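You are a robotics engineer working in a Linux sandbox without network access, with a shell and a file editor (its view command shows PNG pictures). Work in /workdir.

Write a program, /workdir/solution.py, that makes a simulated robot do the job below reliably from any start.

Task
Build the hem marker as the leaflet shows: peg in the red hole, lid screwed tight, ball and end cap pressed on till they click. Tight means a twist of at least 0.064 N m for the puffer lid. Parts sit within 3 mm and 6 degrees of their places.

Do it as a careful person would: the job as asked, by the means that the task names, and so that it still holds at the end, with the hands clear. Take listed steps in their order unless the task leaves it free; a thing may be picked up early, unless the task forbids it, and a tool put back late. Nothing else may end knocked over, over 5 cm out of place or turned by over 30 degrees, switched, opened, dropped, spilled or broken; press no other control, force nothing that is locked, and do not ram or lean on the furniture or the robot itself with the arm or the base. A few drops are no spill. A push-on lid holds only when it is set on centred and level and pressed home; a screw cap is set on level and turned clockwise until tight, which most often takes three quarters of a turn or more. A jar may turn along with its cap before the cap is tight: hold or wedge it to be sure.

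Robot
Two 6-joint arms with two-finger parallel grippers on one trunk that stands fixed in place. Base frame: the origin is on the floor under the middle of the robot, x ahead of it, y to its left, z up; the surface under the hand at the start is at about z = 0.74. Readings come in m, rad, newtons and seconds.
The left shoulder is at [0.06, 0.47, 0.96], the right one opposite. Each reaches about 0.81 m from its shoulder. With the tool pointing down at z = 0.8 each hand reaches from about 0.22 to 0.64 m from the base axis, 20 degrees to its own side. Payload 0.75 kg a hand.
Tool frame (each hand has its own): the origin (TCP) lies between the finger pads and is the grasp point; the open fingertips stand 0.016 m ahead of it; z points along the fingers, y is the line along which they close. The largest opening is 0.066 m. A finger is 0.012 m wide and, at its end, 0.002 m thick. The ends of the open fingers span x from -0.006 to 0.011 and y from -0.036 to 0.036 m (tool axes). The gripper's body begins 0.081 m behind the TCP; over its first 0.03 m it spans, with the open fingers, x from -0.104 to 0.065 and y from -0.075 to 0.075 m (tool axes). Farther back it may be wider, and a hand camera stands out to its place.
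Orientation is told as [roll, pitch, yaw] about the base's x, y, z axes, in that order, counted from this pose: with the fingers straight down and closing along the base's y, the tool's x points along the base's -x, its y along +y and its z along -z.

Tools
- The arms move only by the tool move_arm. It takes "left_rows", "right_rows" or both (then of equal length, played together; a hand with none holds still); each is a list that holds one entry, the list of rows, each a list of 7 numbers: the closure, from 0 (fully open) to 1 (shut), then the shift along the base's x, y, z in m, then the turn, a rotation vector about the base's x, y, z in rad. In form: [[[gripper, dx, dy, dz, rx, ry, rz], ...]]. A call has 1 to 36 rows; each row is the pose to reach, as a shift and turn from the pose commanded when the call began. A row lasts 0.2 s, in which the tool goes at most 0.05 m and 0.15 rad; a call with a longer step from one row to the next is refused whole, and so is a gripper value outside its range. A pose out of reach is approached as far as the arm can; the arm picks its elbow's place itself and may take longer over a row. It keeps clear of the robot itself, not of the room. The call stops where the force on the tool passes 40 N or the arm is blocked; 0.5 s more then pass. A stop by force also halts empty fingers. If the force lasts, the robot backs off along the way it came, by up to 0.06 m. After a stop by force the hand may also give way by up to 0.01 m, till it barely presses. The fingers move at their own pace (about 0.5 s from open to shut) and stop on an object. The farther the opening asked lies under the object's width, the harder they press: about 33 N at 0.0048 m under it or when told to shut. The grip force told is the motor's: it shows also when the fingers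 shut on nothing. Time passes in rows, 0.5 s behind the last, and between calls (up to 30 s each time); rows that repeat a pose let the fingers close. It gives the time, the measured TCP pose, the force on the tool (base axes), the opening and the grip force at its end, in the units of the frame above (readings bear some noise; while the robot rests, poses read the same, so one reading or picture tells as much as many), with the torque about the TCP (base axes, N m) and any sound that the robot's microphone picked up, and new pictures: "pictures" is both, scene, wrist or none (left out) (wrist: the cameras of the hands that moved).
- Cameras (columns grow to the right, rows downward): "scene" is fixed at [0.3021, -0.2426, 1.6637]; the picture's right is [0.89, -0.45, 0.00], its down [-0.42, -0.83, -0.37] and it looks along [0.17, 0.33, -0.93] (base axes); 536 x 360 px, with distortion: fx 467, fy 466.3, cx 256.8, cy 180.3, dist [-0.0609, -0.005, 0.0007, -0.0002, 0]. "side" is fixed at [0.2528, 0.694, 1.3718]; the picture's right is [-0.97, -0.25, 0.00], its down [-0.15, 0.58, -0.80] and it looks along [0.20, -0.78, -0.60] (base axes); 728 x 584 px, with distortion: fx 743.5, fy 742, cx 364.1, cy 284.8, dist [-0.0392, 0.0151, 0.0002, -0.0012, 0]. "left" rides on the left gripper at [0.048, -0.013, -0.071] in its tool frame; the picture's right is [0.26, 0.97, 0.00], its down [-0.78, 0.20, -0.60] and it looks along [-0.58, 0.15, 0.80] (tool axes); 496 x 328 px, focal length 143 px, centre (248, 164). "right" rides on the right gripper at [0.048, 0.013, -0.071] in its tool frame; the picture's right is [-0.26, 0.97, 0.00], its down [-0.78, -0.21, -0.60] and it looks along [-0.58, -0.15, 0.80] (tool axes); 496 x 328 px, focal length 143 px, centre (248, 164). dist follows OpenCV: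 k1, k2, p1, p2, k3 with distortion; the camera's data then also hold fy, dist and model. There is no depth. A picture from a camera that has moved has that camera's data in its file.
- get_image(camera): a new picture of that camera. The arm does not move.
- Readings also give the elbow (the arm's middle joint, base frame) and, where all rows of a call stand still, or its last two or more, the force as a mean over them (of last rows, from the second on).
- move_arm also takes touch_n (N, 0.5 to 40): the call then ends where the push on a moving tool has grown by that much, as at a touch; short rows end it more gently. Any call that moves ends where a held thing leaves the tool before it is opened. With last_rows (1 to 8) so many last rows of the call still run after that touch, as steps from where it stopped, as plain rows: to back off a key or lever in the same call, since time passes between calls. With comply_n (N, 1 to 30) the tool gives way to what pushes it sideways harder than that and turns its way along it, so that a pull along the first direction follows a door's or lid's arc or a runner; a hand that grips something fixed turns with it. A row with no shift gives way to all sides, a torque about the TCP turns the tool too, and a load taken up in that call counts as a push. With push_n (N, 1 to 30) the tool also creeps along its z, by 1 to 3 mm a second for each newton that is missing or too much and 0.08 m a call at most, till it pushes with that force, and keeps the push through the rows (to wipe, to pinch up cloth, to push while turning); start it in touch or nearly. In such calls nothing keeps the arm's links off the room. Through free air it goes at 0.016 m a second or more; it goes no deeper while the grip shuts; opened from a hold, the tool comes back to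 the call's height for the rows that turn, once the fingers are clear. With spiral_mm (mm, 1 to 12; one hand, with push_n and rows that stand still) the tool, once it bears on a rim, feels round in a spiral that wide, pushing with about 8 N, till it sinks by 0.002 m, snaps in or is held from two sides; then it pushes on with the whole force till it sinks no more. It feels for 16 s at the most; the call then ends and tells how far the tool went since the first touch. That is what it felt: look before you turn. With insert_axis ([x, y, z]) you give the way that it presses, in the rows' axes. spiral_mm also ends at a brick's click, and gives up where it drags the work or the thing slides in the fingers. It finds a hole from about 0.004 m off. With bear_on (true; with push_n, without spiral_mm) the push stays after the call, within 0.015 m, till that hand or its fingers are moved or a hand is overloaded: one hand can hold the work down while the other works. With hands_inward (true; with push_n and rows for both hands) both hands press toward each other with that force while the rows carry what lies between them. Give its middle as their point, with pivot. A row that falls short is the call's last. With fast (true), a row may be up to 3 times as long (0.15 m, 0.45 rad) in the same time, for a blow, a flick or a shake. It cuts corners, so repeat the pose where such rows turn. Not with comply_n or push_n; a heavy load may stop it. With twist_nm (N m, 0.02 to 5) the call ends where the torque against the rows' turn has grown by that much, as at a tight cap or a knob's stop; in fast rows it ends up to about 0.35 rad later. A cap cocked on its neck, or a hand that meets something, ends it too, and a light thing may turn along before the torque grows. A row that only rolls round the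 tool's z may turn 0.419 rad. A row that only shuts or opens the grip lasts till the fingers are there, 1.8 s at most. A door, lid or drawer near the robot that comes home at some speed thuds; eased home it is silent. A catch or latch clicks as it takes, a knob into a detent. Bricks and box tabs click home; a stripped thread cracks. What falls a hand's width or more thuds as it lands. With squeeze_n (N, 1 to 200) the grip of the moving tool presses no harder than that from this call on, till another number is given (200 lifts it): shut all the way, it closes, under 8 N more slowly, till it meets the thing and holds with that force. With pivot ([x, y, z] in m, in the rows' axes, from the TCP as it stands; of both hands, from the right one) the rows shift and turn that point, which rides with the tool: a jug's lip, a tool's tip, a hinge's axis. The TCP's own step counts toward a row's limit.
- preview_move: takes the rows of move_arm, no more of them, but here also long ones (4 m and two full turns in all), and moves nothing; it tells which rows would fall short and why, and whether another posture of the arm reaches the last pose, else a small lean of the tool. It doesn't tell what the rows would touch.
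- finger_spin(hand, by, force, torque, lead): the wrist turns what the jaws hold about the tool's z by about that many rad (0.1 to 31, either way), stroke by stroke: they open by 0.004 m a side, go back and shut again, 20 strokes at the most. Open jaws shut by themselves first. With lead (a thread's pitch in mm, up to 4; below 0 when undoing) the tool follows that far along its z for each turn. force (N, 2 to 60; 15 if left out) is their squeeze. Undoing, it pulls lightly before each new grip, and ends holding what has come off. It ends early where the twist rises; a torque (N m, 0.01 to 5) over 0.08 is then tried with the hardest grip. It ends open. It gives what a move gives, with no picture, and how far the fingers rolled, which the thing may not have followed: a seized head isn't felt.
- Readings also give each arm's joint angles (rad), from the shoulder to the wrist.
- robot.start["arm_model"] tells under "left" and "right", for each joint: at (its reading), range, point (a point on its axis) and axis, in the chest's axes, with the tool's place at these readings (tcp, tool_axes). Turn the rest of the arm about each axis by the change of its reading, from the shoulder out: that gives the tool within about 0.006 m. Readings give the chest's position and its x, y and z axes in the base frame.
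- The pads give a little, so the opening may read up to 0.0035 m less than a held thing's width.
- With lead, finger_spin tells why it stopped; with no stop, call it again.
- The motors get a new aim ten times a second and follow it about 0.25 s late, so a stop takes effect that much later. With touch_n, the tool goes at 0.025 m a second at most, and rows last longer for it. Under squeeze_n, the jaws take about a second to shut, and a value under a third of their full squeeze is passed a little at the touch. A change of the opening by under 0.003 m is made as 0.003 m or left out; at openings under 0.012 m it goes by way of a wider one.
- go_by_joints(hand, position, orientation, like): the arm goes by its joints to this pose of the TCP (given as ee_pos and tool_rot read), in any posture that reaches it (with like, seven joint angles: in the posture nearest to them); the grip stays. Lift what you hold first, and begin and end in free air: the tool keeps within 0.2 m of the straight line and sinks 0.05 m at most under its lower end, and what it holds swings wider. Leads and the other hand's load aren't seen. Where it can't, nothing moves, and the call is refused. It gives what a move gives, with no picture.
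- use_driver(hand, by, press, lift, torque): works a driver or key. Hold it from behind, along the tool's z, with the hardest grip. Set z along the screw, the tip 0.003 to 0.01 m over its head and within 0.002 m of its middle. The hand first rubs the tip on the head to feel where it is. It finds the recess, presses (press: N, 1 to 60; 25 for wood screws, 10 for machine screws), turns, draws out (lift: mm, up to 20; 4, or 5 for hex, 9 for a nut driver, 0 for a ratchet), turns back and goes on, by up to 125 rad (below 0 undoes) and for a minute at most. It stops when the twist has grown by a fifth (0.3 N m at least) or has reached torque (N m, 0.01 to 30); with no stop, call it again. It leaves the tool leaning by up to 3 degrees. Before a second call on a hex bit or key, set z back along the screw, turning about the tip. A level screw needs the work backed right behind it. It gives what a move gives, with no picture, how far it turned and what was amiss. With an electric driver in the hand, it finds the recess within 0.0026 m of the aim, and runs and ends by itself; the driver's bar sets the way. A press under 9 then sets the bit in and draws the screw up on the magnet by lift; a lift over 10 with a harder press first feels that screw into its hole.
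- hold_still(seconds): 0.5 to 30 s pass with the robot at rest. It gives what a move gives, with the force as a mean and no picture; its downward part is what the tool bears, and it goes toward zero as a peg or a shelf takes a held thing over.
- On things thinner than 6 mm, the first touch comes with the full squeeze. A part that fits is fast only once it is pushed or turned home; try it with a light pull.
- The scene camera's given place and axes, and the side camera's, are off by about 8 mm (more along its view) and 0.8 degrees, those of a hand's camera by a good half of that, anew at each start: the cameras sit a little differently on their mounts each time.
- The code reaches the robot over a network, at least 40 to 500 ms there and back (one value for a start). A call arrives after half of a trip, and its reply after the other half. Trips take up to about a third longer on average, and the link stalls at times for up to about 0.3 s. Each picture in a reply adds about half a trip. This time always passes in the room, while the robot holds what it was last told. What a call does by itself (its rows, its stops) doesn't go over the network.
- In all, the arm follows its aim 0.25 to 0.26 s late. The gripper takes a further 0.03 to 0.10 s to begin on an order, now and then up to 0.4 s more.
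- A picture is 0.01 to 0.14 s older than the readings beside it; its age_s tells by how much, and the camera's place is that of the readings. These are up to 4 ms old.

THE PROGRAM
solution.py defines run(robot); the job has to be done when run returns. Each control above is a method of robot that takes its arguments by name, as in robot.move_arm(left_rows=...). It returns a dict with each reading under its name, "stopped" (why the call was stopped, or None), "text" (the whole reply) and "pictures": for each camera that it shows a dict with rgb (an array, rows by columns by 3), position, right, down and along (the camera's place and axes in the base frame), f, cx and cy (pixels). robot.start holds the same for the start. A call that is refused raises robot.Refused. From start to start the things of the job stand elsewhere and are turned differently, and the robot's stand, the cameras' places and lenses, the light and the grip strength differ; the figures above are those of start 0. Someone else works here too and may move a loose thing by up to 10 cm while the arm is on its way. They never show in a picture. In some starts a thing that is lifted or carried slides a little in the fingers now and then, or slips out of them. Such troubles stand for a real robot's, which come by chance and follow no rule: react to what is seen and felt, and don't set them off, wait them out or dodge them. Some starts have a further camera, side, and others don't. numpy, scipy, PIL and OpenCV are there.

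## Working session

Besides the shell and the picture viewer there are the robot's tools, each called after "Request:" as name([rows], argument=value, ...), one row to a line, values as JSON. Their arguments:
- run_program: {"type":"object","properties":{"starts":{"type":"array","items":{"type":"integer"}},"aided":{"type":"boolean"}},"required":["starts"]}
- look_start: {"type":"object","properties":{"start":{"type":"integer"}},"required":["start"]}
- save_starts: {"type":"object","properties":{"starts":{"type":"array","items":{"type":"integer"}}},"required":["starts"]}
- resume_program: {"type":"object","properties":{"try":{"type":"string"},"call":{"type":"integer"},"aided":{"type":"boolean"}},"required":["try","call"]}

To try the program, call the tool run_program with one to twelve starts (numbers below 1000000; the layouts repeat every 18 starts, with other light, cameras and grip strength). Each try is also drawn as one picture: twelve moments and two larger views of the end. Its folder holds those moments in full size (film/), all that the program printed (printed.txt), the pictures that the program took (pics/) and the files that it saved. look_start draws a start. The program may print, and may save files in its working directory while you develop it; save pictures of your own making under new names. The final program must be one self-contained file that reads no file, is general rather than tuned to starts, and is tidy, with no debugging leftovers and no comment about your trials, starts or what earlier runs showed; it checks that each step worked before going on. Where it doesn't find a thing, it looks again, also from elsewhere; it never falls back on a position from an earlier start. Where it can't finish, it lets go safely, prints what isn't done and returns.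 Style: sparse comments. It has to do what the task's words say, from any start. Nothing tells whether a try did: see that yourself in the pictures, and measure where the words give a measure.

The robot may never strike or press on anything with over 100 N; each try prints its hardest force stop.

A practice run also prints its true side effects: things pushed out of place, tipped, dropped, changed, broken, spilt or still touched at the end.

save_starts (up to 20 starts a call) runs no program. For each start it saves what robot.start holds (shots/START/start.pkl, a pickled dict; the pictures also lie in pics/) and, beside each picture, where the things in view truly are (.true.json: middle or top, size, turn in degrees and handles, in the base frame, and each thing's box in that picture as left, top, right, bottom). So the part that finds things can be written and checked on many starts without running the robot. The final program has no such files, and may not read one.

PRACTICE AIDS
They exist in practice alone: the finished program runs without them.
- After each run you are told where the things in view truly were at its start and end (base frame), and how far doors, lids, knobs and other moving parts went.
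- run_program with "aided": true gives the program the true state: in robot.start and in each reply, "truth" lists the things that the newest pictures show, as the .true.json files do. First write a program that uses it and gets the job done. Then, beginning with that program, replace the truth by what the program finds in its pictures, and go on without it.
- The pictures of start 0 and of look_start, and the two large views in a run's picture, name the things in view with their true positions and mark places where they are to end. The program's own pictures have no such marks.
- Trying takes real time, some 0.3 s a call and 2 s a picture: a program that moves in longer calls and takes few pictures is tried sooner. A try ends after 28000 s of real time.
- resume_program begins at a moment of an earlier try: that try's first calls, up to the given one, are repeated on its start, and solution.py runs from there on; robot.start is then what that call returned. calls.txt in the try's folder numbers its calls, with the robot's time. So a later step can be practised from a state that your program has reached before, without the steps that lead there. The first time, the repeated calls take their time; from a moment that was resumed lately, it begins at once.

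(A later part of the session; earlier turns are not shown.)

```bash
cd /workdir && cat src/d_kinematics.py src/e_belief.py src/f_arm.py
```

```text
# ---------------------------------------------------------------- kinematics

JOINTS = [0, 1, 3, 4, 5, 6]
JOINT_AXES = (2, 1, 1, 0, 1, 0)
DOWN = np.diag([-1., 1., -1.])
FLANGE = frame(R=np.array([[0., 0, 1], [0, 1, 0], [-1, 0, 0]]))


def read_pose(reply, side):
    roll, pitch, yaw = reply[side + '_tool_rot']
    return frame(reply[side + '_ee_pos'], (about(2, yaw) @ about(1, pitch) @ about(0, roll))[:3, :3] @ DOWN)


def told_pose(T):
    M = T[:3, :3] @ DOWN
    angles = [np.arctan2(M[2, 1], M[2, 2]), np.arctan2(-M[2, 0], np.hypot(*M[2, 1:])), heading(M[:, 0])]
    return {'position': T[:3, 3].tolist(), 'orientation': [float(a) for a in angles]}


class Kinematics:
    """An arm as its motors report it. Angles: azimuth, shoulder, elbow, forearm roll, wrist bend, hand roll."""

    def __init__(self, start, side):
        model, chest = start['arm_model'][side], np.round(start['chest position'], 2)
        point = np.array(model['point'])[JOINTS] + chest
        tool = frame(np.array(model['tcp']) + chest, np.array(model['tool_axes']).T)
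        self.shoulder = point[1]
        self.upper, self.fore, self.hand = np.linalg.norm(np.diff([*point[[1, 2, 4]], tool[:3, 3]], axis=0), axis=1)
        at = np.array(model['at'])[JOINTS]
        q = self.solve(tool)[0]
        if at[4] < 0:
            q = self.flipped(q)
        self.sign = np.sign((self.axes(self.links(q)) * np.array(model['axis'])[JOINTS]).sum(1))
        self.zero = wrap(q - self.sign * at)
        self.limits = np.sort(self.zero + self.sign * np.array(model['range'])[JOINTS].T, axis=0)

    @staticmethod
    def flipped(q):
        return np.r_[q[:3], wrap(q[3] + np.pi), -q[4], wrap(q[5] + np.pi)]

    def links(self, q):
        """The frames of the six links and of the tool."""
        q = np.asarray(q, float)
        T, out = frame(self.shoulder), []
        for k, length in enumerate((0, 0, self.upper, 0, self.fore, 0)):
            T = T @ frame((length, 0, 0)) @ about(JOINT_AXES[k], q[..., k])
            out.append(T)
        return np.stack(out + [T @ frame((self.hand, 0, 0)) @ FLANGE], -3)

    def tool(self, q):
        return self.links(q)[..., 6, :, :]

    @staticmethod
    def axes(links):
        return links[range(6), :3, JOINT_AXES]

    def jacobian(self, q):
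        links = self.links(q)
        axes = self.axes(links)
        return np.vstack([np.cross(axes, links[6, :3, 3] - links[:6, :3, 3]).T, axes.T])

    def solve(self, T):
        """Angles for tool poses, elbow up and wrist bent forward, and the wrist's distance from the shoulder."""
        d = T[..., :3, 3] - self.hand * T[..., :3, 2] - self.shoulder
        a, b, r = self.upper, self.fore, np.linalg.norm(d, axis=-1)
        azimuth = np.arctan2(d[..., 1], d[..., 0])
        shoulder = -np.arcsin(d[..., 2] / r) - np.arccos(np.clip((a * a + r * r - b * b) / (2 * a * r), -1, 1))
        elbow = np.arccos(np.clip((r * r - a * a - b * b) / (2 * a * b), -1, 1))
        M = about(1, -shoulder - elbow) @ about(2, -azimuth) @ T @ FLANGE.T
        return np.stack([azimuth, shoulder, elbow, np.arctan2(M[..., 1, 0], -M[..., 2, 0]),
                         np.arccos(np.clip(M[..., 0, 0], -1, 1)), np.arctan2(M[..., 0, 1], M[..., 0, 2])], -1), r

    def read(self, reply, side):
        """The angles that agree best with the joint readings and the tool pose reading."""
        q = self.zero + self.sign * np.array(reply[side + '_joint angles'])[JOINTS]
        weight = 1 / np.array([0.12 * MM] * 3 + [0.9e-3] * 3)
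        J = self.jacobian(q) * weight[:, None]
        miss = offset(self.tool(q), read_pose(reply, side)) * weight
        return q + np.linalg.solve(J.T @ J + np.eye(6) / 0.6e-3 ** 2, J.T @ miss)

    def load(self, q):
        """Roughly the torques that the arm's weight puts on its joints."""
        links = self.links(q)
        axes, torque = self.axes(links), np.zeros(6)
        for k, mass, at in ((1, 0.8, (0.2, 0, 0)), (2, 0.73, (0.19, 0, 0)), (4, 0.11, (0.03, 0, 0)), (6, 0.7, (-0.01, 0, -0.1))):
            n = min(k + 1, 6)
            torque[:n] += (axes[:n] * np.cross(apply(links[k], at) - links[:n, :3, 3], -9.81 * mass * EZ)).sum(1)
        return torque


# ---------------------------------------------------------------- belief

class Node:
    """An uncertain pose, told in its parent's frame."""
    size = 6

    def __init__(self, belief, T, parent=None):
        self.belief, self.T, self.parent = belief, T, parent
        self.slot = belief.enrol(self)

    def move(self, step):
        self.T = nudge(self.T, step)

    def slope(self):
        return np.eye(6)

    def world(self):
        return self.parent.world() @ self.T if self.parent else self.T

    def rides_on(self, other):
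        return self is other or bool(self.parent and self.parent.rides_on(other))

    def twist(self, point):
        """How a point of it shifts and turns in the base's axes with each unknown."""
        G = self.parent.twist(point) if self.parent else np.zeros((6, len(self.belief.cover)))
        G[:, self.slot] = lever(self.world(), point) @ self.slope()
        return G

    def play(self, shift, twist, axes=np.eye(3), pivot=None):
        """The ways it may move, given as spreads along and about some axes."""
        T = self.world()
        spread = np.r_[np.broadcast_to(shift, 3) * MM, np.broadcast_to(twist, 3) * DEG]
        return np.linalg.solve(lever(T, T[:3, 3] if pivot is None else pivot), np.kron(np.eye(2), axes) * spread)

    def loosen(self, play, afresh=False):
        if afresh:
            self.belief.cover[self.slot] = self.belief.cover[:, self.slot] = 0
        self.belief.cover[self.slot, self.slot] += play @ play.T

    def fade(self, keep):
        scale = np.ones(len(self.belief.cover))
        scale[self.slot] = keep
        self.belief.cover *= np.outer(scale, scale)

    def attach(self, parent):
        T, F = self.world(), np.eye(len(self.belief.cover))
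        G = self.twist(T[:3, 3]) - (parent.twist(T[:3, 3]) if parent else 0)
        F[self.slot] = np.linalg.solve(lever(T, T[:3, 3]), G)
        self.belief.cover = F @ self.belief.cover @ F.T
        self.parent = parent
        self.put(T)

    def put(self, T):
        self.T = inv(self.parent.world()) @ T if self.parent else T


def lever(T, point):
    """Takes a twist in the frame T to the shift and turn at a point, in the base's axes."""
    L = np.zeros((6, 6))
    L[:3, :3] = L[3:, 3:] = T[:3, :3]
    L[:3, 3:] = skew(T[:3, 3] - point) @ T[:3, :3]
    return L


class Camera(Node):
    def __init__(self, belief, T, shift, twist, parent=None):
        super().__init__(belief, T, parent)
        self.gain = np.ones(3, np.float32)
        self.loosen(self.play(shift, twist, self.world()[:3, :3]))


class Part(Node):
    def __init__(self, belief, name, kind):
        super().__init__(belief, np.eye(4))
        self.name, self.kind, self.lying, self.proof = name, kind, kind.rests[0], 0.0
        self.known = self.sure = self.clicked = self.done = self.rocked = False
        self.seat, self.regrasps, self.twists = None, 0, []

    def placed(self):
        return self.known and (not isinstance(self.parent, Part) or self.parent.placed())

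    def centre(self):
        return apply(self.world(), self.kind.bulk.centre)

    def loosen(self, play, afresh=False):
        super().loosen(play * np.r_[np.ones(5), not self.kind.round][:, None], afresh)

    def rattle(self, keep):
        """Lets a fitted part move within its play."""
        T, shift, twist, height = self.seat
        self.fade(keep)
        self.T = blend(T, self.T, keep)
        self.loosen(self.play(shift, twist, self.world()[:3, :3], apply(self.world(), EZ * height * MM)) * np.sqrt(1 - keep ** 2))

    def sliding(self, shift, twist):
        return self.play((shift, shift, 0.1), (0.1, 0.1, twist), pivot=self.centre())


class Hand(Node):
    """Where a tool truly is: the motors' readings corrected for joint offsets, flex, the arm's seat and a wobble."""
    size = 24
    SPREAD = np.r_[20, 20, 25, 55, 35, 35, 0, 4, 5, 15, 15, 15, 5, 5, 5, 9, 9, 9] * 1e-3
    WOBBLE = np.r_[[0.35 * MM] * 3, [0.12 * DEG] * 3]

    def __init__(self, belief, kinematics, q):
        super().__init__(belief, np.eye(4))
        self.kinematics, self.fault, self.q, self.load = kinematics, np.zeros(24), q, kinematics.load(q)
        self.loosen(np.diag(np.r_[self.SPREAD, self.WOBBLE]))
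        self.move(0)

    def move(self, step):
        self.fault = self.fault + step
        self.seat = shifted(turned(np.eye(4), self.fault[15:18], self.kinematics.shoulder), self.fault[12:15])
        self.wobble = nudge(np.eye(4), self.fault[18:])
        self.angles = self.q + self.fault[:6] + self.fault[6:12] * self.load
        self.T = self.tool(self.angles)

    def slope(self):
        J = self.kinematics.jacobian(self.angles)
        seat = lever(frame(self.kinematics.shoulder), self.T[:3, 3])
        return np.c_[np.kron(np.eye(2), self.T[:3, :3].T) @ np.c_[J, J * self.load, seat], np.eye(6)]

    def arrive(self, q, shaken=0.0):
        """Takes new readings. The farther it went, the less is left of the old wobble."""
        keep = np.exp(-norm(q - self.q) / 0.2 - 0.03)
        fade = np.r_[np.ones(18), [keep] * 6]
        self.fade(fade)
        self.loosen(np.diag(np.r_[np.zeros(18), self.WOBBLE * np.sqrt(1 - keep ** 2 + shaken ** 2)]))
        self.q, self.load = q, self.kinematics.load(q)
        self.move(self.fault * (fade - 1))

    def links(self, angles):
        return self.seat @ self.kinematics.links(angles)

    def tool(self, angles):
        return self.links(angles)[..., 6, :, :] @ self.wobble

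    def solve(self, T):
        return self.kinematics.solve(inv(self.seat) @ T @ inv(self.wobble))

    def follow(self, poses):
        return np.unwrap(np.vstack([self.angles, self.solve(np.array(poses))[0]]), axis=0)[1:]

    def reading(self, angles):
        q = angles - self.fault[:6]
        return q - self.fault[6:12] * self.kinematics.load(q)


class Belief:
    """All uncertain poses with their joint covariance, corrected by pictures."""

    def __init__(self):
        self.nodes, self.cover = [], np.zeros((0, 0))

    def enrol(self, node):
        self.nodes.append(node)
        self.cover = np.pad(self.cover, (0, node.size))
        return slice(len(self.cover) - node.size, len(self.cover))

    def memory(self):
        return self.cover.copy(), [dict(vars(node)) for node in self.nodes]

    def recall(self, memory):
        self.cover = memory[0].copy()
        for node, fields in zip(self.nodes, memory[1]):
            vars(node).update(fields)

    def settle(self, outlines, tolerances, moved):
        """Two steps towards the poses that meet the targets; returns the covariance that would follow."""
        twists = [outline.twist() for outline in outlines]
        for _ in range(2):
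            A, b = np.zeros_like(self.cover), np.zeros(len(moved))
            for outline, G, tolerance in zip(outlines, twists, tolerances):
                H, e = outline.evidence(tolerance)
                A += G.T @ H @ G
                b -= G.T @ e
            cover = np.linalg.solve(np.eye(len(b)) + self.cover @ A, self.cover)
            step = cover @ (b + A @ moved) - moved
            moved += step
            for node in self.nodes:
                node.move(step[node.slot])
        return (cover + cover.T) / 2

    def fit(self, views):
        """Fits all poses to the views, coarsely by colour, then by edges; returns the outlines."""
        moved = np.zeros(len(self.cover))
        outlines = [outline for view in views for outline in view.outlines()]
        radii = np.minimum([2.6 * outline.doubt(self.cover) for outline in outlines], 48)
        if (radii > 4).any():
            while (radii > 4).any():
                for outline, radius in zip(outlines, radii):
                    outline.place(outline.body.world())
                    outline.slide(radius) if radius > 4 else outline.snap(3)
                self.settle(outlines, 0.7 * radii.clip(3), moved)
                radii = radii / 2.2
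            outlines = [outline for view in views for outline in view.outlines()]
        for radius in (3.5, 2.5, 1.5, 1.5):
            for outline in outlines:
                outline.place(outline.body.world())
                outline.snap(radius)
            sound = [outline for outline in outlines if radius > 2 or outline.quality() > 0.3]
            cover = self.settle(sound, [0.6 * radius] * len(sound), moved)
        self.cover = cover
        return outlines


def hunt(views, node, play, count=2000):
    """Searches widely for where a node's outlines fit the colours best; returns that fit."""
    rng, best = np.random.default_rng(0), 0.0
    for reach in (2.2, 1.6, 1.3):
        tries = rng.uniform(-1, 1, (count, play.shape[1])) @ play.T
        tries[0] = 0
        total, weight = np.zeros(count), 6.0
        for outline in [outline for view in views for outline in view.outlines(node)]:
            pick, G = outline.sparse(), outline.twist()[:, node.slot]
            if len(pick):
                T, C = outline.body.world(), outline.view.camera.world()
                twists = tries @ G.T
                arms = outline.X[pick] @ T[:3, :3].T
                swept = np.cross(twists[:, 3:], arms[:, None])
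                X = T[:3, 3] + arms[:, None] + twists[:, :3] + swept + np.cross(twists[:, 3:], swept) / 2
                share = outline.weight[pick] * outline.weight[outline.rim].sum() / outline.weight[pick].sum()
                total += share @ outline.contrast(outline.view.pixels(apply(inv(C), X)), reach, pick)
                weight += share.sum()
        node.move(tries[np.argmax(total)])
        play, count, best = play * 0.3, 400, float(total.max() / weight)
    return best


# ---------------------------------------------------------------- arms

FULL_WIDTH = 66 * MM


class Arm:
    """An arm with its hand and camera. Its joints sag and stick, so the aims lead the wanted angles."""
    SAG = np.array([0, -2.7, -2.5, -6, -6.5, 0]) * 1e-3
    GIVE = np.array([7, 7, 7, 18, 19, 40]) * 1e-3

    def __init__(self, belief, start, side):
        self.side, self.kinematics = side, Kinematics(start, side)
        self.hand = Hand(belief, self.kinematics, self.kinematics.read(start, side))
        mount = inv(read_pose(start, side)) @ camera_pose(start['pictures'][side])
        self.camera = Camera(belief, mount, 4.5, 0.3, self.hand)
        self.aim, self.width, self.closure = self.hand.q, start[side + '_width'], 0.0
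        self.extra, self.run = np.zeros((2, 6)), np.zeros(6)
        self.held = self.grasp = self.source = None
        self.adrift = True
        self.home = frame((0.28, 1.04 * self.kinematics.shoulder[1], 1.04), DOWN)

    def band(self, q):
        """The least and the most by which the aim can differ from angles at rest."""
        load = self.kinematics.load(q)
        half = np.array([4.5, 1.5 + 1.5 * abs(load[1]), 7, 2.4, 1.3, 5]) * 1e-3
        return np.sort(self.SAG * load + np.array([-half, half]) + self.extra, axis=0)

    def aims_along(self, path):
        q, aim, aims, self.run = self.hand.q, self.aim, [], np.zeros(6)
        for goal in map(self.hand.reading, path):
            lo, hi = self.band(goal)
            step = (goal - q) * (np.abs(goal - q) > 4e-4)
            aim = np.where(step != 0, goal + np.where(step > 0, hi, lo), np.clip(aim, q + lo, q + hi))
            if not aims:
                aims.append(aim - step)
            q, self.run = q + step, self.run * (self.run * step >= 0) + step
            aims.append(aim)
        return np.array(aims)

    def slope(self, point):
        return lever(frame(self.hand.T[:3, 3]), point) @ self.kinematics.jacobian(self.hand.angles)

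    def lead(self, force, point):
        """By how much the aims must lead for the hand to push with a force at a point."""
        return self.GIVE * (force @ self.slope(point)[:3])

    def sway(self, point):
        """The angles per shift of a point on the hand, sparing the joints that stick most."""
        lo, hi = self.band(self.hand.q)
        J = self.slope(point) * np.r_[1, 1, 1, [0.04] * 3][:, None]
        return np.linalg.solve(J.T @ J + np.diag(2 * (hi - lo)) ** 2, J[:3].T)

    def eased(self, path, pace):
        """Angles for each row along a path, starting and ending gently."""
        path = np.array(path)
        steps = np.linspace(0, len(path) - 1, 25)
        dense = np.array([np.interp(steps, range(len(path)), joint) for joint in path.T]).T
        cost = np.r_[0, np.cumsum(self.stride(dense) + 1e-9)]
        marks = ease(int(1.5 * cost[-1] / pace) + 2) * cost[-1]
        return np.array([np.interp(marks, cost, joint) for joint in dense.T]).T

    def stride(self, angles):
        """The steps between angles as shares of the longest row."""
        T = self.kinematics.tool(angles)
        turning = np.arccos(np.clip(((T[1:, :3, :3] * T[:-1, :3, :3]).sum((1, 2)) - 1) / 2, -1, 1))
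        joints = np.abs(np.diff(angles, axis=0)).max(1)
        return np.max([norm(np.diff(T[:, :3, 3], axis=0)) / 0.048, turning / 0.145, joints / 0.2], axis=0)

    def note(self, reply, driven, free):
        """Takes new readings, and learns from how the joints followed through free air."""
        q = self.kinematics.read(reply, self.side)
        if driven and reply['stopped']:
            self.aim, self.adrift = q, True
        elif driven and free:
            self.adrift |= norm(self.kinematics.jacobian(q)[:3] @ (self.aim - q - self.band(q).mean(0))) > 0.018
            self.extra += 0.2 * np.clip(self.aim - q - self.band(q), -0.008, 0.008) * [self.run < -0.006, self.run > 0.006]
        self.hand.arrive(q, 0.0 if free else 1.0)
        self.width = reply[self.side + '_width']

    def hold(self):
        """The grasp as it turned out."""
        return Grasp(inv(self.held.T), self.grasp.width, self.grasp.point, 0.0, self.grasp.fits, 1.0)

    def fingers(self, width=None):
        return [(FINGERS[side], frame(EY * side * (self.width if width is None else width) / 2)) for side in (1, -1)]

    def bulks(self, angles=None):
        links = self.hand.links(self.hand.angles if angles is None else angles)
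        found = [(PALM, links[6]), (FOREARM, links[2])] + [(bulk, links[6] @ T) for bulk, T in self.fingers()]
        return found + ([(self.held.kind.bulk, links[6] @ self.held.T)] if self.held else [])

    def screens(self, own):
        """The bodies with which it hides things from a camera."""
        links = inv(self.hand.T) @ self.hand.links(self.hand.angles)
        found = [Body(bulk.shape, self.hand, T, False, (1.2 if own else 2.5) * MM) for bulk, T in self.fingers()]
        if not own:
            found += [Body(shape, self.hand, links[k], False, 4 * MM) for shape, k in ((PALM.shape, 6), (FOREARM.shape, 2), (UPPER_ARM, 1))]
        return found

    def allows(self, angles):
        lo, hi = self.kinematics.limits + self.hand.fault[:6]
        return ((angles > lo - 0.02) & (angles < hi + 0.02)).all()

    def strain(self, T, caution=7.0):
        """Angles for tool poses and how awkward they are; infinite where out of reach."""
        angles, reach = self.hand.solve(T)
        q, (lo, hi) = angles - self.hand.fault[:6], self.kinematics.limits
        spare = np.minimum(q - lo, hi - q).min(-1)
        cost = 2 * ramp(reach, 0.52, 0.578) ** 2 + 2 * ramp(q[..., 4], 0.65, 0.22) ** 2 + ramp(spare, 0.4, 0.05) ** 2
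        risk = np.max([ramp(reach, 0.575, 0.587), ramp(q[..., 4], 0.24, 0.16), ramp(q[..., 4], 1.93, 2.03), ramp(spare, 0.06, 0.02)], axis=0)
        return angles, np.where(risk < 1, cost + caution * risk, np.inf)


def ease(steps):
    t = np.arange(1, steps + 1) / steps
    return t * t * (3 - 2 * t)
```

```bash
cd /workdir && cat src/g_planning.py; sed -n 1,200p src/h_workshop.py
```

```text
# ---------------------------------------------------------------- planning

class Ground:
    """The tables seen from above: where the green top lies, and how high unknown things beside it may stand."""
    CELL, CORNER = 4 * MM, np.array([0.0, -0.9])
    GRID = np.dstack([*(np.mgrid[0:250, 0:450] * CELL + CORNER[:, None, None]), np.full((250, 450), TABLE)])

    def __init__(self, view):
        self.green, self.bare = np.zeros((2,) + self.GRID.shape[:2], bool)
        self.add(view)

    def seen(self, view, image, height=0.0):
        Xc = apply(inv(view.camera.world()), self.GRID + EZ * height)
        uv = view.pixels(Xc)
        return sample(image, uv) * (view.inside(uv, 2) & (Xc[..., 2] > 0.03))

    def add(self, view):
        def patches(colour):
            return cv2.morphologyEx((self.seen(view, view.like(colour)) > 0.5).astype(np.uint8), cv2.MORPH_OPEN, np.ones((5, 5)))

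        _, label, stats, _ = cv2.connectedComponentsWithStats(patches('table') | self.green)
        if len(stats) < 2:
            raise Trouble('the green table is not in view')
        self.green = label == 1 + np.argmax(stats[1:, cv2.CC_STAT_AREA])
        self.bare |= cv2.erode(patches('wood'), np.ones((3, 3))) > 0
        self.top = cv2.fillConvexPoly(np.zeros(label.shape, np.uint8), cv2.convexHull(cv2.findNonZero(self.green.astype(np.uint8))), 1) > 0
        self.inset = distance_transform_edt(self.top) * self.CELL
        x, y = self.GRID[..., 0], self.GRID[..., 1]
        unknown = (y < y[self.top].min()) & (x > x[self.top].min() - 0.03) & ~self.bare
        self.height = TABLE - 2.5 * MM + np.clip(3 * distance_transform_edt(unknown) * self.CELL - 0.02, 0, 0.125)
        self.height[(x < 0.2) & (np.abs(y) < 0.7)] = 0.88
        self.height[x > 0.78] = 1.3

    def cells(self, X):
        return ((X[..., :2] - self.CORNER) / self.CELL + 0.5).astype(int)

    def lookup(self, grid, X):
        cells = self.cells(X)
        return grid.take(np.ravel_multi_index((cells[..., 0], cells[..., 1]), grid.shape, mode='clip'))


class Room:
    """What an arm has to keep clear of."""

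    def __init__(self, ground, bulks):
        self.ground, self.bulks = ground, bulks

    def distance(self, X):
        return np.minimum(X[..., 2] - self.ground.lookup(self.ground.height, X), self.beside(X))

    def beside(self, X):
        flat = X.reshape(-1, 3)
        room = np.full(len(flat), 0.05)
        for bulk, T in self.bulks:
            corners = apply(T, bulk.corners)
            lo, hi = corners.min(0) - bulk.pad, corners.max(0) + bulk.pad
            near = np.nonzero((flat[:, 2] < hi[2]) & (flat[:, 2] > lo[2]))[0]
            for k in (1, 0):
                value = flat[near, k]
                near = near[(value > lo[k]) & (value < hi[k])]
            room[near] = np.minimum(room[near], bulk.distance(apply(inv(T), flat[near])))
        return room.reshape(X.shape[:-1])

    def clearance(self, arm, angles, width, load=None):
        """For each set of angles, how far the hand, its load and the forearm stay from everything."""
        points, margin, out = hand_points(0), HAND_MARGIN, []
        spread = np.r_[np.zeros(len(PALM_SKIN)), np.repeat([0.5, -0.5], len(FINGER_SKIN))]
        if load is not None:
            points, margin, spread = np.vstack([points, load]), *(np.pad(v, (0, len(load))) for v in (margin, spread))
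        margin, width = np.r_[margin, np.full(len(FOREARM_SKIN), 0.01)], np.broadcast_to(width, len(angles))
        for k in range(0, len(angles), 200):
            links = arm.hand.links(angles[k:k + 200]).swapaxes(-1, -2)
            local = points + np.multiply.outer(width[k:k + 200], np.outer(spread, EY))
            X = np.hstack([P @ links[:, j, :3, :3] + links[:, j, 3:, :3] for P, j in ((local, 6), (FOREARM_SKIN, 2))])
            out.append((self.distance(X) - margin).min(1))
        return np.concatenate(out + [np.zeros(0)])

    def judge(self, arm, ways, widths, caution):
        """The cost of short ways of the tool (..., poses, 4, 4), by reach and by room; widths are per pose."""
        angles, cost = arm.strain(ways, caution)
        steady = (np.abs(np.diff(angles, axis=-2)) < 1.3).all((-1, -2))
        cost = np.where(steady, (cost.max(-1) + cost[..., 0]) / 2, np.inf)
        widths, least = np.broadcast_to(widths, angles.shape[:-1]), np.full(cost.shape, np.inf)
        for k in range(ways.shape[-3]):
            alive = np.isfinite(cost) & (least > 0.5 * MM)
            least[alive] = np.minimum(least[alive], self.clearance(arm, angles[alive, k], widths[alive, k]))
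        return np.where(least > 0.5 * MM, cost + 1.5 * ramp(least, 9 * MM, 3 * MM) ** 2 + caution * ramp(least, 3.3 * MM, 0.5 * MM), np.inf)

    def route(self, arm, goal, width):
        """Sets of angles that lead from where the arm is to the goal in straight, free steps."""
        load = apply(arm.held.T, arm.held.kind.skin) if arm.held else None
        ends, rng = np.array([arm.hand.angles, goal]), np.random.default_rng(0)
        tools, room = arm.hand.tool(ends), self.clearance(arm, ends, width, load)
        if room[1] < -3 * MM:
            raise Trouble(f'no room for the {arm.side} hand')
        drawn, cost = arm.strain(np.array([shifted(T @ at(0, 0, -back), EZ * up * MM) for T in tools
                                           for back, up in ((50, 0), (0, 50), (50, 50), (0, 110), (90, 90))]))
        raised = [end - np.eye(6)[1] * lift for end in ends for lift in (0.12, 0.3, 0.5)]
        mixed = ends[0] + (ends[1] - ends[0]) * rng.uniform(0, 1, (30, 6)) + rng.uniform([-.4, -.7, 0, 0, 0, 0], [.4, 0, .6, 0, .3, 0], (30, 6))
        stops = np.vstack([drawn[cost < 5], raised, mixed, arm.hand.solve(arm.home)[0]])
        stops = stops[(stops > arm.kinematics.limits[0] + 0.1).all(1) & (stops < arm.kinematics.limits[1] - 0.1).all(1) & (stops[:, 4] < 1.95)]
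        stops = np.vstack([ends, stops[self.clearance(arm, stops, width, load) > 10 * MM]])
        length = norm((stops[:, None] - stops) * (0.55, 0.55, 0.4, 0.2, 0.25, 0.11))
        weight, tried = length + 0.05, set()
        while True:
            total, before = dijkstra(weight, indices=0, return_predecessors=True)
            if np.isinf(total[1]):
                raise Trouble(f'no free way for the {arm.side} arm')
            chain = [1]
            while chain[0]:
                chain.insert(0, before[chain[0]])
            for i, j in [edge for edge in zip(chain, chain[1:]) if edge not in tried]:
                tried |= {(i, j), (j, i)}
                angles = np.linspace(stops[i], stops[j], int(length[i, j] / (10 * MM)) + 3)
                gone = norm(arm.hand.tool(angles)[:, None, :3, 3] - tools[:, :3, 3])
                if (self.clearance(arm, angles, width, load) < (room - 2.5 * MM + 0.12 * gone).min(1).clip(max=10 * MM)).any():
                    weight[i, j] = weight[j, i] = np.inf
                    break
            else:
                return stops[chain]


# ---------------------------------------------------------------- moving and looking

class Workshop:
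    """The robot with what it believes of the things on the table."""

    def __init__(self, robot):
        self.robot, self.belief, start = robot, Belief(), robot.start
        self.arms = [Arm(self.belief, start, side) for side in ('left', 'right')]
        self.cameras = {arm.side: arm.camera for arm in self.arms}
        self.cameras['scene'] = Camera(self.belief, camera_pose(start['pictures']['scene']), 9, 0.7)
        self.lenses = start['pictures']
        self.parts = {name: Part(self.belief, name, kind) for name, kind in make_kinds().items()}
        self.ground, self.views, self.rng = None, [], np.random.default_rng(0)

    def other(self, arm):
        return self.arms[arm is self.arms[0]]

    def room(self, arm=None, without=()):
        """The surroundings of an arm; with none given, the table and its things alone."""
        bulks = [(part.kind.bulk, part.world()) for part in self.parts.values()
                 if part.placed() and not any(map(part.rides_on, [*without, *(a.hand for a in self.arms)]))]
        return Room(self.ground, bulks + (self.other(arm).bulks() if arm else []))

    def note(self, reply, driven, free=True):
        for arm in self.arms:
            arm.note(reply, arm is driven, free or arm is not driven)
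        if driven.held and any(sound in reply['text'] for sound in ('click', 'snap')):
            driven.held.clicked = True
        return reply

    def play(self, arm, aims, rest=1, free=True, **options):
        """Sends aims as rows, in as many calls as it takes, unless one is stopped."""
        path = [arm.aim]
        for aim in aims:
            steps = 1
            while arm.stride(np.linspace(path[-1], aim, steps + 1)).max() > 1:
                steps += 1
            path += list(np.linspace(path[-1], aim, steps + 1)[1:])
        path = path[1:] + path[-1:] * rest
        while True:
            rows = np.array([offset(arm.kinematics.tool(arm.aim), T) for T in arm.kinematics.tool(path[:36])])
            rows = rows[np.maximum.accumulate(norm(rows[:, 3:])) < 2.2]
            order = {arm.side + '_rows': [[[float(arm.closure), *row] for row in rows.tolist()]]}
            reply = self.robot.move_arm(**order, **options)
            if 'out of reach' in reply['text']:
                reply = {**reply, 'stopped': reply['stopped'] or 'out of reach'}
            arm.aim, path = path[len(rows) - 1], path[len(rows):]
            self.note(reply, arm, free)
            if arm.held and arm.width < arm.grasp.width / 2:
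                self.lose(arm)
            if reply['stopped'] or not path:
                return reply

    def let_go(self, arm):
        part, arm.held = arm.held, None
        part.attach(None)

    def lose(self, arm):
        part = arm.held
        self.let_go(arm)
        part.known, part.sure, part.lying = False, False, None
        raise Trouble(f'the {part.name} slipped out of the fingers')

    def anchor(self, arm, aim):
        """Sets the aim outright: rows only shift it, and a stop leaves it unknown."""
        like = np.zeros(7)
        like[JOINTS] = arm.kinematics.sign * (aim - arm.kinematics.zero)
        reply = self.robot.go_by_joints(hand=arm.side, like=like.tolist(), **told_pose(arm.kinematics.tool(aim)))
        arm.aim, arm.adrift = aim, False
        self.note(reply, arm, False)

    def follow(self, arm, path, **options):
        if arm.adrift:
            self.relax(arm)
        reply = self.play(arm, arm.aims_along(path), **options)
        if reply['stopped'] and options.get('free', True):
            raise Trouble(f'the {arm.side} arm was stopped: {reply["stopped"]}')
        return reply

    def travel(self, arm, T, width=None, pace=0.75):
        """Goes to a pose by a free way."""
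        if width is not None:
            arm.closure = np.clip(1 - width / FULL_WIDTH, 0, 1)
        goal, reach = arm.hand.solve(T)
        if reach > 0.595 or not arm.allows(goal):
            raise Trouble(f'out of reach of the {arm.side} arm')
        stops = self.room(arm).route(arm, goal, max(arm.width, width or 0))
        self.follow(arm, np.vstack([arm.eased(pair, pace) for pair in zip(stops, stops[1:])]))

    def glide(self, arm, T, pace=0.15, **options):
        """Goes to a pose in a straight line."""
        line = np.vstack([arm.hand.angles, arm.hand.follow([blend(arm.hand.T, T, t) for t in np.linspace(0, 1, 7)[1:]])])
        if np.abs(np.diff(line, axis=0)).max() > 0.7 or not arm.allows(line[1:]):
            raise Trouble(f'no straight way for the {arm.side} arm')
        return self.follow(arm, arm.eased(line, pace), **options)

    def grip(self, arm, width, rest=3, **options):
        arm.closure = np.clip(1 - width / FULL_WIDTH, 0, 1)
        return self.play(arm, arm.aim[None], rest, False, **options)

    def relax(self, arm):
        aim = arm.hand.q + arm.band(arm.hand.q).mean(0)
        if arm.adrift:
            with suppress(self.robot.Refused):
                return self.anchor(arm, aim)
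        self.play(arm, [aim], free=False)

    def lean(self, arm, aim):
        return self.play(arm, arm.eased([arm.aim, aim], 0.2), 3, False)

    def park(self, arm):
        if norm(offset(arm.hand.T, arm.home)[:3]) > 0.05 and not arm.held:
            self.travel(arm, arm.home)

    def bodies(self, camera):
        found = [Body(part.kind.shape, part, fitted=bool(part.kind.grasps)) for part in self.parts.values() if part.placed()]
        return found + [body for arm in self.arms for body in arm.screens(arm.camera is camera)]

    def view(self, name):
        table = self.ground.GRID[self.ground.green][::7] if self.ground else Ground.GRID[95:140:2, 175:275:2].reshape(-1, 3)
        return View(self.robot.get_image(camera=name)['pictures'][name], self.cameras[name], self.bodies(self.cameras[name]), table)

    def look(self, *names):
        """Corrects the belief by new pictures, and searches them for what is not where it was."""
        for part in self.parts.values():
            if part.seat:
                part.rattle(0.7)
        self.views = [self.view(name) for name in names]
        memory = self.belief.memory()
        self.refit()
        lost = [part for part in self.loose() if part.known and self.seen(part)[0] < 0.55 and self.seen(part)[1] > part.kind.bulk.radius * 600]
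        if lost:
            self.belief.recall(memory)
            for part in lost:
                part.known = False
            self.refit()
        self.find_missing()
        self.confirm()

    def confirm(self):
        for part in self.loose():
            quality, length = self.seen(part)
            part.sure |= part.known and quality > 0.75 and length > 30

    def verify(self, part, play, *cameras):
        """Looks at a part and, unless it fits well, searches a wider play for it; returns how well it fits."""
        before = self.belief.memory()
        self.look(*cameras)

        def search():
            self.belief.recall(before)
            tried = []
            for part.T in part.T @ part.kind.swings:
                tried.append((hunt(self.views, part, play, 2000 // len(part.kind.swings) + 200), part.T))
            part.T = max(tried, key=lambda one: one[0])[1]
            part.loosen(play / 5)

        return self.improve(part, search)

    def reconsider(self, part):
        """Unless a loose part fits the last pictures well, tries whether it lies in another way."""
        def search():
            part.lying = None
            self.find(part)

        self.improve(part, search)
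        self.confirm()

    def improve(self, part, search):
        match, memory, outlines = self.match(part), self.belief.memory(), self.outlines
        if match < 0.8:
            search()
            self.refit()
            if self.match(part) < match + 0.1:
                self.belief.recall(memory)
                self.outlines = outlines
                self.assume(part, part.known)
        return self.seen(part)[0]

    def loose(self):
        return [self.parts[name] for name in SEARCH_ORDER if not self.parts[name].parent]

    def refit(self):
        for view in self.views:
            view.bodies = self.bodies(view.camera)
        self.outlines = self.belief.fit(self.views)

    def seen(self, part):
        """How well a part's outlines met the last pictures, and how long they are."""
        mine = [outline for outline in self.outlines if outline.body.node is part]
        weights = np.array([outline.weight.sum() for outline in mine])
        return (weights @ [outline.quality() for outline in mine] / weights.sum(), weights.sum()) if mine else (0.0, 0.0)

    def match(self, part):
        """How well its outlines met the last pictures, less for patches of its colour that it leaves unexplained."""
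        spill, area = 0.0, 1.0
        for view in self.views:
            own = view.covered([body for body in view.bodies if body.node is part])
```

```bash
cd /workdir && sed -n 200,400p src/h_workshop.py
```

```text
            own = view.covered([body for body in view.bodies if body.node is part])
            near = distance_transform_edt(1 - own) < 0.25 * np.sqrt(own.sum())
            spill, area = spill + (view.like(part.kind.colour) * view.unexplained())[near].sum(), area + own.sum()
        return self.seen(part)[0] - min(2 * spill / area, 0.2)

    # ---- finding things

    def survey(self):
        for arm in self.arms:
            self.anchor(arm, arm.kinematics.solve(arm.home)[0])
        self.views = [self.view('scene')]
        self.ground = Ground(self.views[0])
        self.find_leaflet(self.views[0])
        self.find_missing()
        for arm in self.arms:
            for k, T in enumerate(self.lookouts(arm)[:2]):
                self.travel(arm, T)
                if k == 0:
                    self.calibrate(arm)
                self.look(arm.side)
            self.park(arm)
        self.overview()
        self.ground = Ground(self.views[0])
        self.find_leaflet(self.views[0])
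        self.locate(self.parts['rule'])
        self.parts['rest'].put(self.parts['rule'].world() @ at(0, 20, 95) @ about(0, np.pi / 2))
        self.parts['rest'].known = True

    def overview(self):
        """Looks from above with the free hands out of the way, and searches anew for what is in doubt."""
        for arm in self.arms:
            self.park(arm)
        for part in self.loose():
            part.known &= part.sure
        self.look('scene')

    def locate(self, part):
        """Looks from the hands for a part that the overview did not show."""
        for arm in self.arms:
            for T in self.lookouts(arm):
                if not (part.known or arm.held) and self.room().clearance(arm, arm.hand.solve(T[None])[0], FULL_WIDTH) > 0.01:
                    with suppress(Trouble):
                        self.park(self.other(arm))
                        self.travel(arm, T, FULL_WIDTH)
                        self.look(arm.side)
        if not part.known:
            raise Trouble(f'the {part.name} is not to be seen')

    @staticmethod
    def lookouts(arm):
        side = np.sign(arm.home[1, 3])
        return [frame((x, y * side, z), turn(EZ * yaw * side) @ turn(-EY * lean) @ DOWN) for x, y, z, yaw, lean in (
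            (0.36, 0.17, 0.93, -0.3, 0.0), (0.47, 0.24, 0.9, -1.5, 0.3), (0.42, 0.1, 0.9, 0.5, 0.1), (0.42, 0.12, 0.9, -2.2, -0.3))]

    def calibrate(self, arm):
        """Finds how the hand's camera sits from how it shows the fingers."""
        views = []
        for width in (20 * MM, 42 * MM, FULL_WIDTH):
            self.grip(arm, width, 4)
            views.append(self.view(arm.side))
            views[-1].bodies = [Body(shape, arm.hand, T, grow=0) for side, (bulk, T) in zip((1, -1), arm.fingers())
                                for shape in (bulk.shape, screw_holes(side))]
        axes = arm.hand.T[:3, :3]
        hunt(views, arm.camera, arm.camera.play((10, 10, 15), 0, axes), 4000)
        for view in views:
            view.bodies[0].fitted = view.bodies[2].fitted = False
        hunt(views, arm.camera, arm.camera.play((3, 3, 5), 0, axes), 5000)
        for view in views:
            view.bodies[0].fitted = view.bodies[2].fitted = True
        arm.camera.loosen(arm.camera.play(0.5, 0.25), afresh=True)
        holes = [outline.quality() for outline in self.belief.fit(views) if isinstance(outline.shape[0], Mark)]
        arm.camera.loosen(arm.camera.play((0.3, 0.3, 0.4 if sum(holes) > 3.5 else 3), 0.05, arm.camera.world()[:3, :3]))

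    def find_leaflet(self, view):
        leaflet, ground = self.parts['leaflet'], self.ground
        x, y = ground.GRID[..., 0], ground.GRID[..., 1]
        paper = ground.seen(view, view.like('white')) > 0.5
        paper &= (x > x[ground.top].min() + 0.18) & (y > y[ground.top].min()) & (y < y[ground.top].max() - 0.01)
        _, label, stats, _ = cv2.connectedComponentsWithStats(cv2.morphologyEx(paper.astype(np.uint8), cv2.MORPH_CLOSE, np.ones((3, 3))))
        if len(stats) < 2:
            raise Trouble('the leaflet is not in view')
        paper = label == 1 + np.argmax(stats[1:, cv2.CC_STAT_AREA])
        edge = x[np.argmax(paper.sum(1) * ground.CELL > 0.2), 0]
        ends = np.percentile(y[paper & (np.abs(x - edge - 0.012) < 0.01)], (1, 99))
        leaflet.put(frame((edge, ends.mean(), TABLE)))
        leaflet.known, bodies = True, view.bodies
        view.bodies = [Body(leaflet.kind.shape, leaflet)] + [body for body in bodies if body.node is not leaflet]
        hunt([view], leaflet, leaflet.play((15, 30, 0), (0, 0, 3)))
        view.bodies[0].fitted = False

    def find_missing(self):
        found = [part for part in self.loose() if not part.known and self.find(part)]
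        if any([self.turn_about(part) for part in self.loose() if part.known and len(part.kind.twins)]) or found:
            self.refit()
        for part in found:
            part.sure |= self.views[0].camera is self.cameras['scene'] and self.seen(part)[0] > 0.6

    def details(self, part, T):
        """How plainly the part's coloured details show where a pose puts them."""
        outlines = [Outline(view, part.kind.details, T) for view in self.views]
        return sum(outline.slide(4) * ramp(outline.weight.sum(), 0, 10) for outline in outlines)

    def turn_about(self, part):
        """Takes a twin pose if the details show there rather than where they should."""
        if part.proof > 1.5:
            return False
        own, *twins = [self.details(part, T) for T in (part.T, *part.T @ part.kind.twins)]
        part.proof += own - max(twins)
        if part.proof > -0.15:
            return False
        part.T, part.proof = part.T @ part.kind.twins[np.argmax(twins)], -part.proof
        part.loosen(part.sliding(6, 3), afresh=True)
        return True

    def guesses(self, view, kind, rest):
        """Poses on the table at which a part's outline fits patches of its colour, with how well."""
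        middle, eye, found = apply(rest, kind.weight_centre), view.camera.world()[:3, 3], []
        size = (sum(getattr(piece, 'volume', 0) for piece in kind.shape) ** (1 / 3)) / self.ground.CELL
        top = self.ground.seen(view, view.like(kind.colour) * view.unexplained(), middle[2] - TABLE) * self.ground.top
        if kind.bulk.radius > 0.08:
            blobs = cv2.GaussianBlur(top, (0, 0), 1.5 * size) * 3
        else:
            blobs = cv2.GaussianBlur(top, (0, 0), 0.4 * size) - 0.6 * cv2.GaussianBlur(top, (0, 0), 1.2 * size)
        peaks = np.argwhere((blobs == cv2.dilate(blobs, np.ones((7, 7)))) & (blobs > max(0.08, 0.45 * blobs.max())))
        turns = 1 if kind.round and abs(rest[2, 2]) > 0.99 else int(np.clip(kind.bulk.radius / (2.2 * MM), 16, 40))
        for i, j in sorted(peaks, key=lambda peak: -blobs[tuple(peak)])[:3]:
            spot = np.r_[self.ground.GRID[i, j, :2], middle[2]]
            scale = view.f[0] / norm(spot - eye)
            for T in frame(spot) @ about(2, np.arange(turns) * 2 * np.pi / turns) @ shifted(rest, -middle):
                outline = Outline(view, kind.shape, T)
                score = outline.slide(max(3, scale * (6 * MM + 0.2 * kind.bulk.radius)))
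                if score > 0.1:
                    uv = view.project(spot) + outline.target[0] - outline.uv[0]
                    ray = view.camera.world()[:3, :3] @ np.r_[(uv - view.c) / view.f, 1]
                    found.append((score, shifted(T, eye + ray * (spot[2] - eye[2]) / ray[2] - spot)))
        return sorted(found, key=lambda guess: -guess[0])

    def trials(self, part, poses):
        """Fits each pose that could lie on the table to the colours; returns the scores and poses."""
        room, kind, tried = self.room(without=[part]), part.kind, []
        for T in poses:
            middle, beside = apply(T, kind.weight_centre), room.beside(apply(T, kind.skin)).min()
            afloat = apply(T, kind.bulk.corners)[:, 2].min() > TABLE + 9 * MM and beside > 9 * MM and self.parts['rest'].known
            if self.ground.lookup(self.ground.inset, middle) > 6 * MM and room.beside(middle) > 0 and beside > -8 * MM and not afloat:
                part.put(T)
                tried.append((hunt(self.views, part, part.sliding(6, 9) * (1, 1, 0, 0, 0, 1), 300), part.T))
        return tried

    def merit(self, part, T):
        """How well the edges and the details would fit."""
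        memory = self.belief.memory()
        self.settle_on(part, T)
        self.refit()
        merit = self.match(part) + (0.5 * self.details(part, part.T) / len(self.views) if len(part.kind.twins) else 0)
        self.belief.recall(memory)
        return merit

    @staticmethod
    def settle_on(part, T):
        part.put(T)
        part.loosen(part.sliding(25, 8), afresh=True)
        if part.name == 'ball' or part.lying is None:
            part.loosen(part.play((0, 0, 1.5 * (part.name == 'rule')), 3, pivot=apply(T, part.kind.weight_centre)))

    def find(self, part):
        """Searches the last pictures for a loose part: where it was, lying as it lay, or lying in any way."""
        before, tried = part.T, []
        for rests, handicap in [([part.lying], 0)] * (part.lying is not None) + [(part.kind.rests, 0.1)]:
            if max([score for score, _ in tried] + [0]) < 0.45:
                self.assume(part, False)
                poses = [T for view in self.views for rest in rests for _, T in self.guesses(view, part.kind, rest)[:3 + 2 // len(rests)]]
                self.assume(part, True)
                tried += [(score - handicap * bool(tried), T) for score, T in self.trials(part, poses + [before] * (not tried))]
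        tried, rivals = sorted(tried, key=lambda one: -one[0]), []
        for score, T in tried:
            if score > max(0.22, tried[0][0] - 0.12) and all(part.kind.apart(T, other) for _, other in rivals):
                rivals.append((score, T))
        if len(rivals) > 1:
            rivals = sorted(rivals[:4], key=lambda one: -one[0] - self.merit(part, one[1]))
        part.T, part.known = before, bool(rivals)
        if rivals and part.kind.apart(rivals[0][1], before):
            self.settle_on(part, rivals[0][1])
            part.sure, part.proof = False, 0.0
        elif rivals:
            part.loosen(part.sliding(5, 4))
        return part.known

    def assume(self, part, known):
        part.known = known
        for view in self.views:
            view.bodies = self.bodies(view.camera)


SEARCH_ORDER = ('foot', 'rule', 'ball', 'puffer', 'slider', 'lid', 'cartridge', 'cap', 'peg')
```

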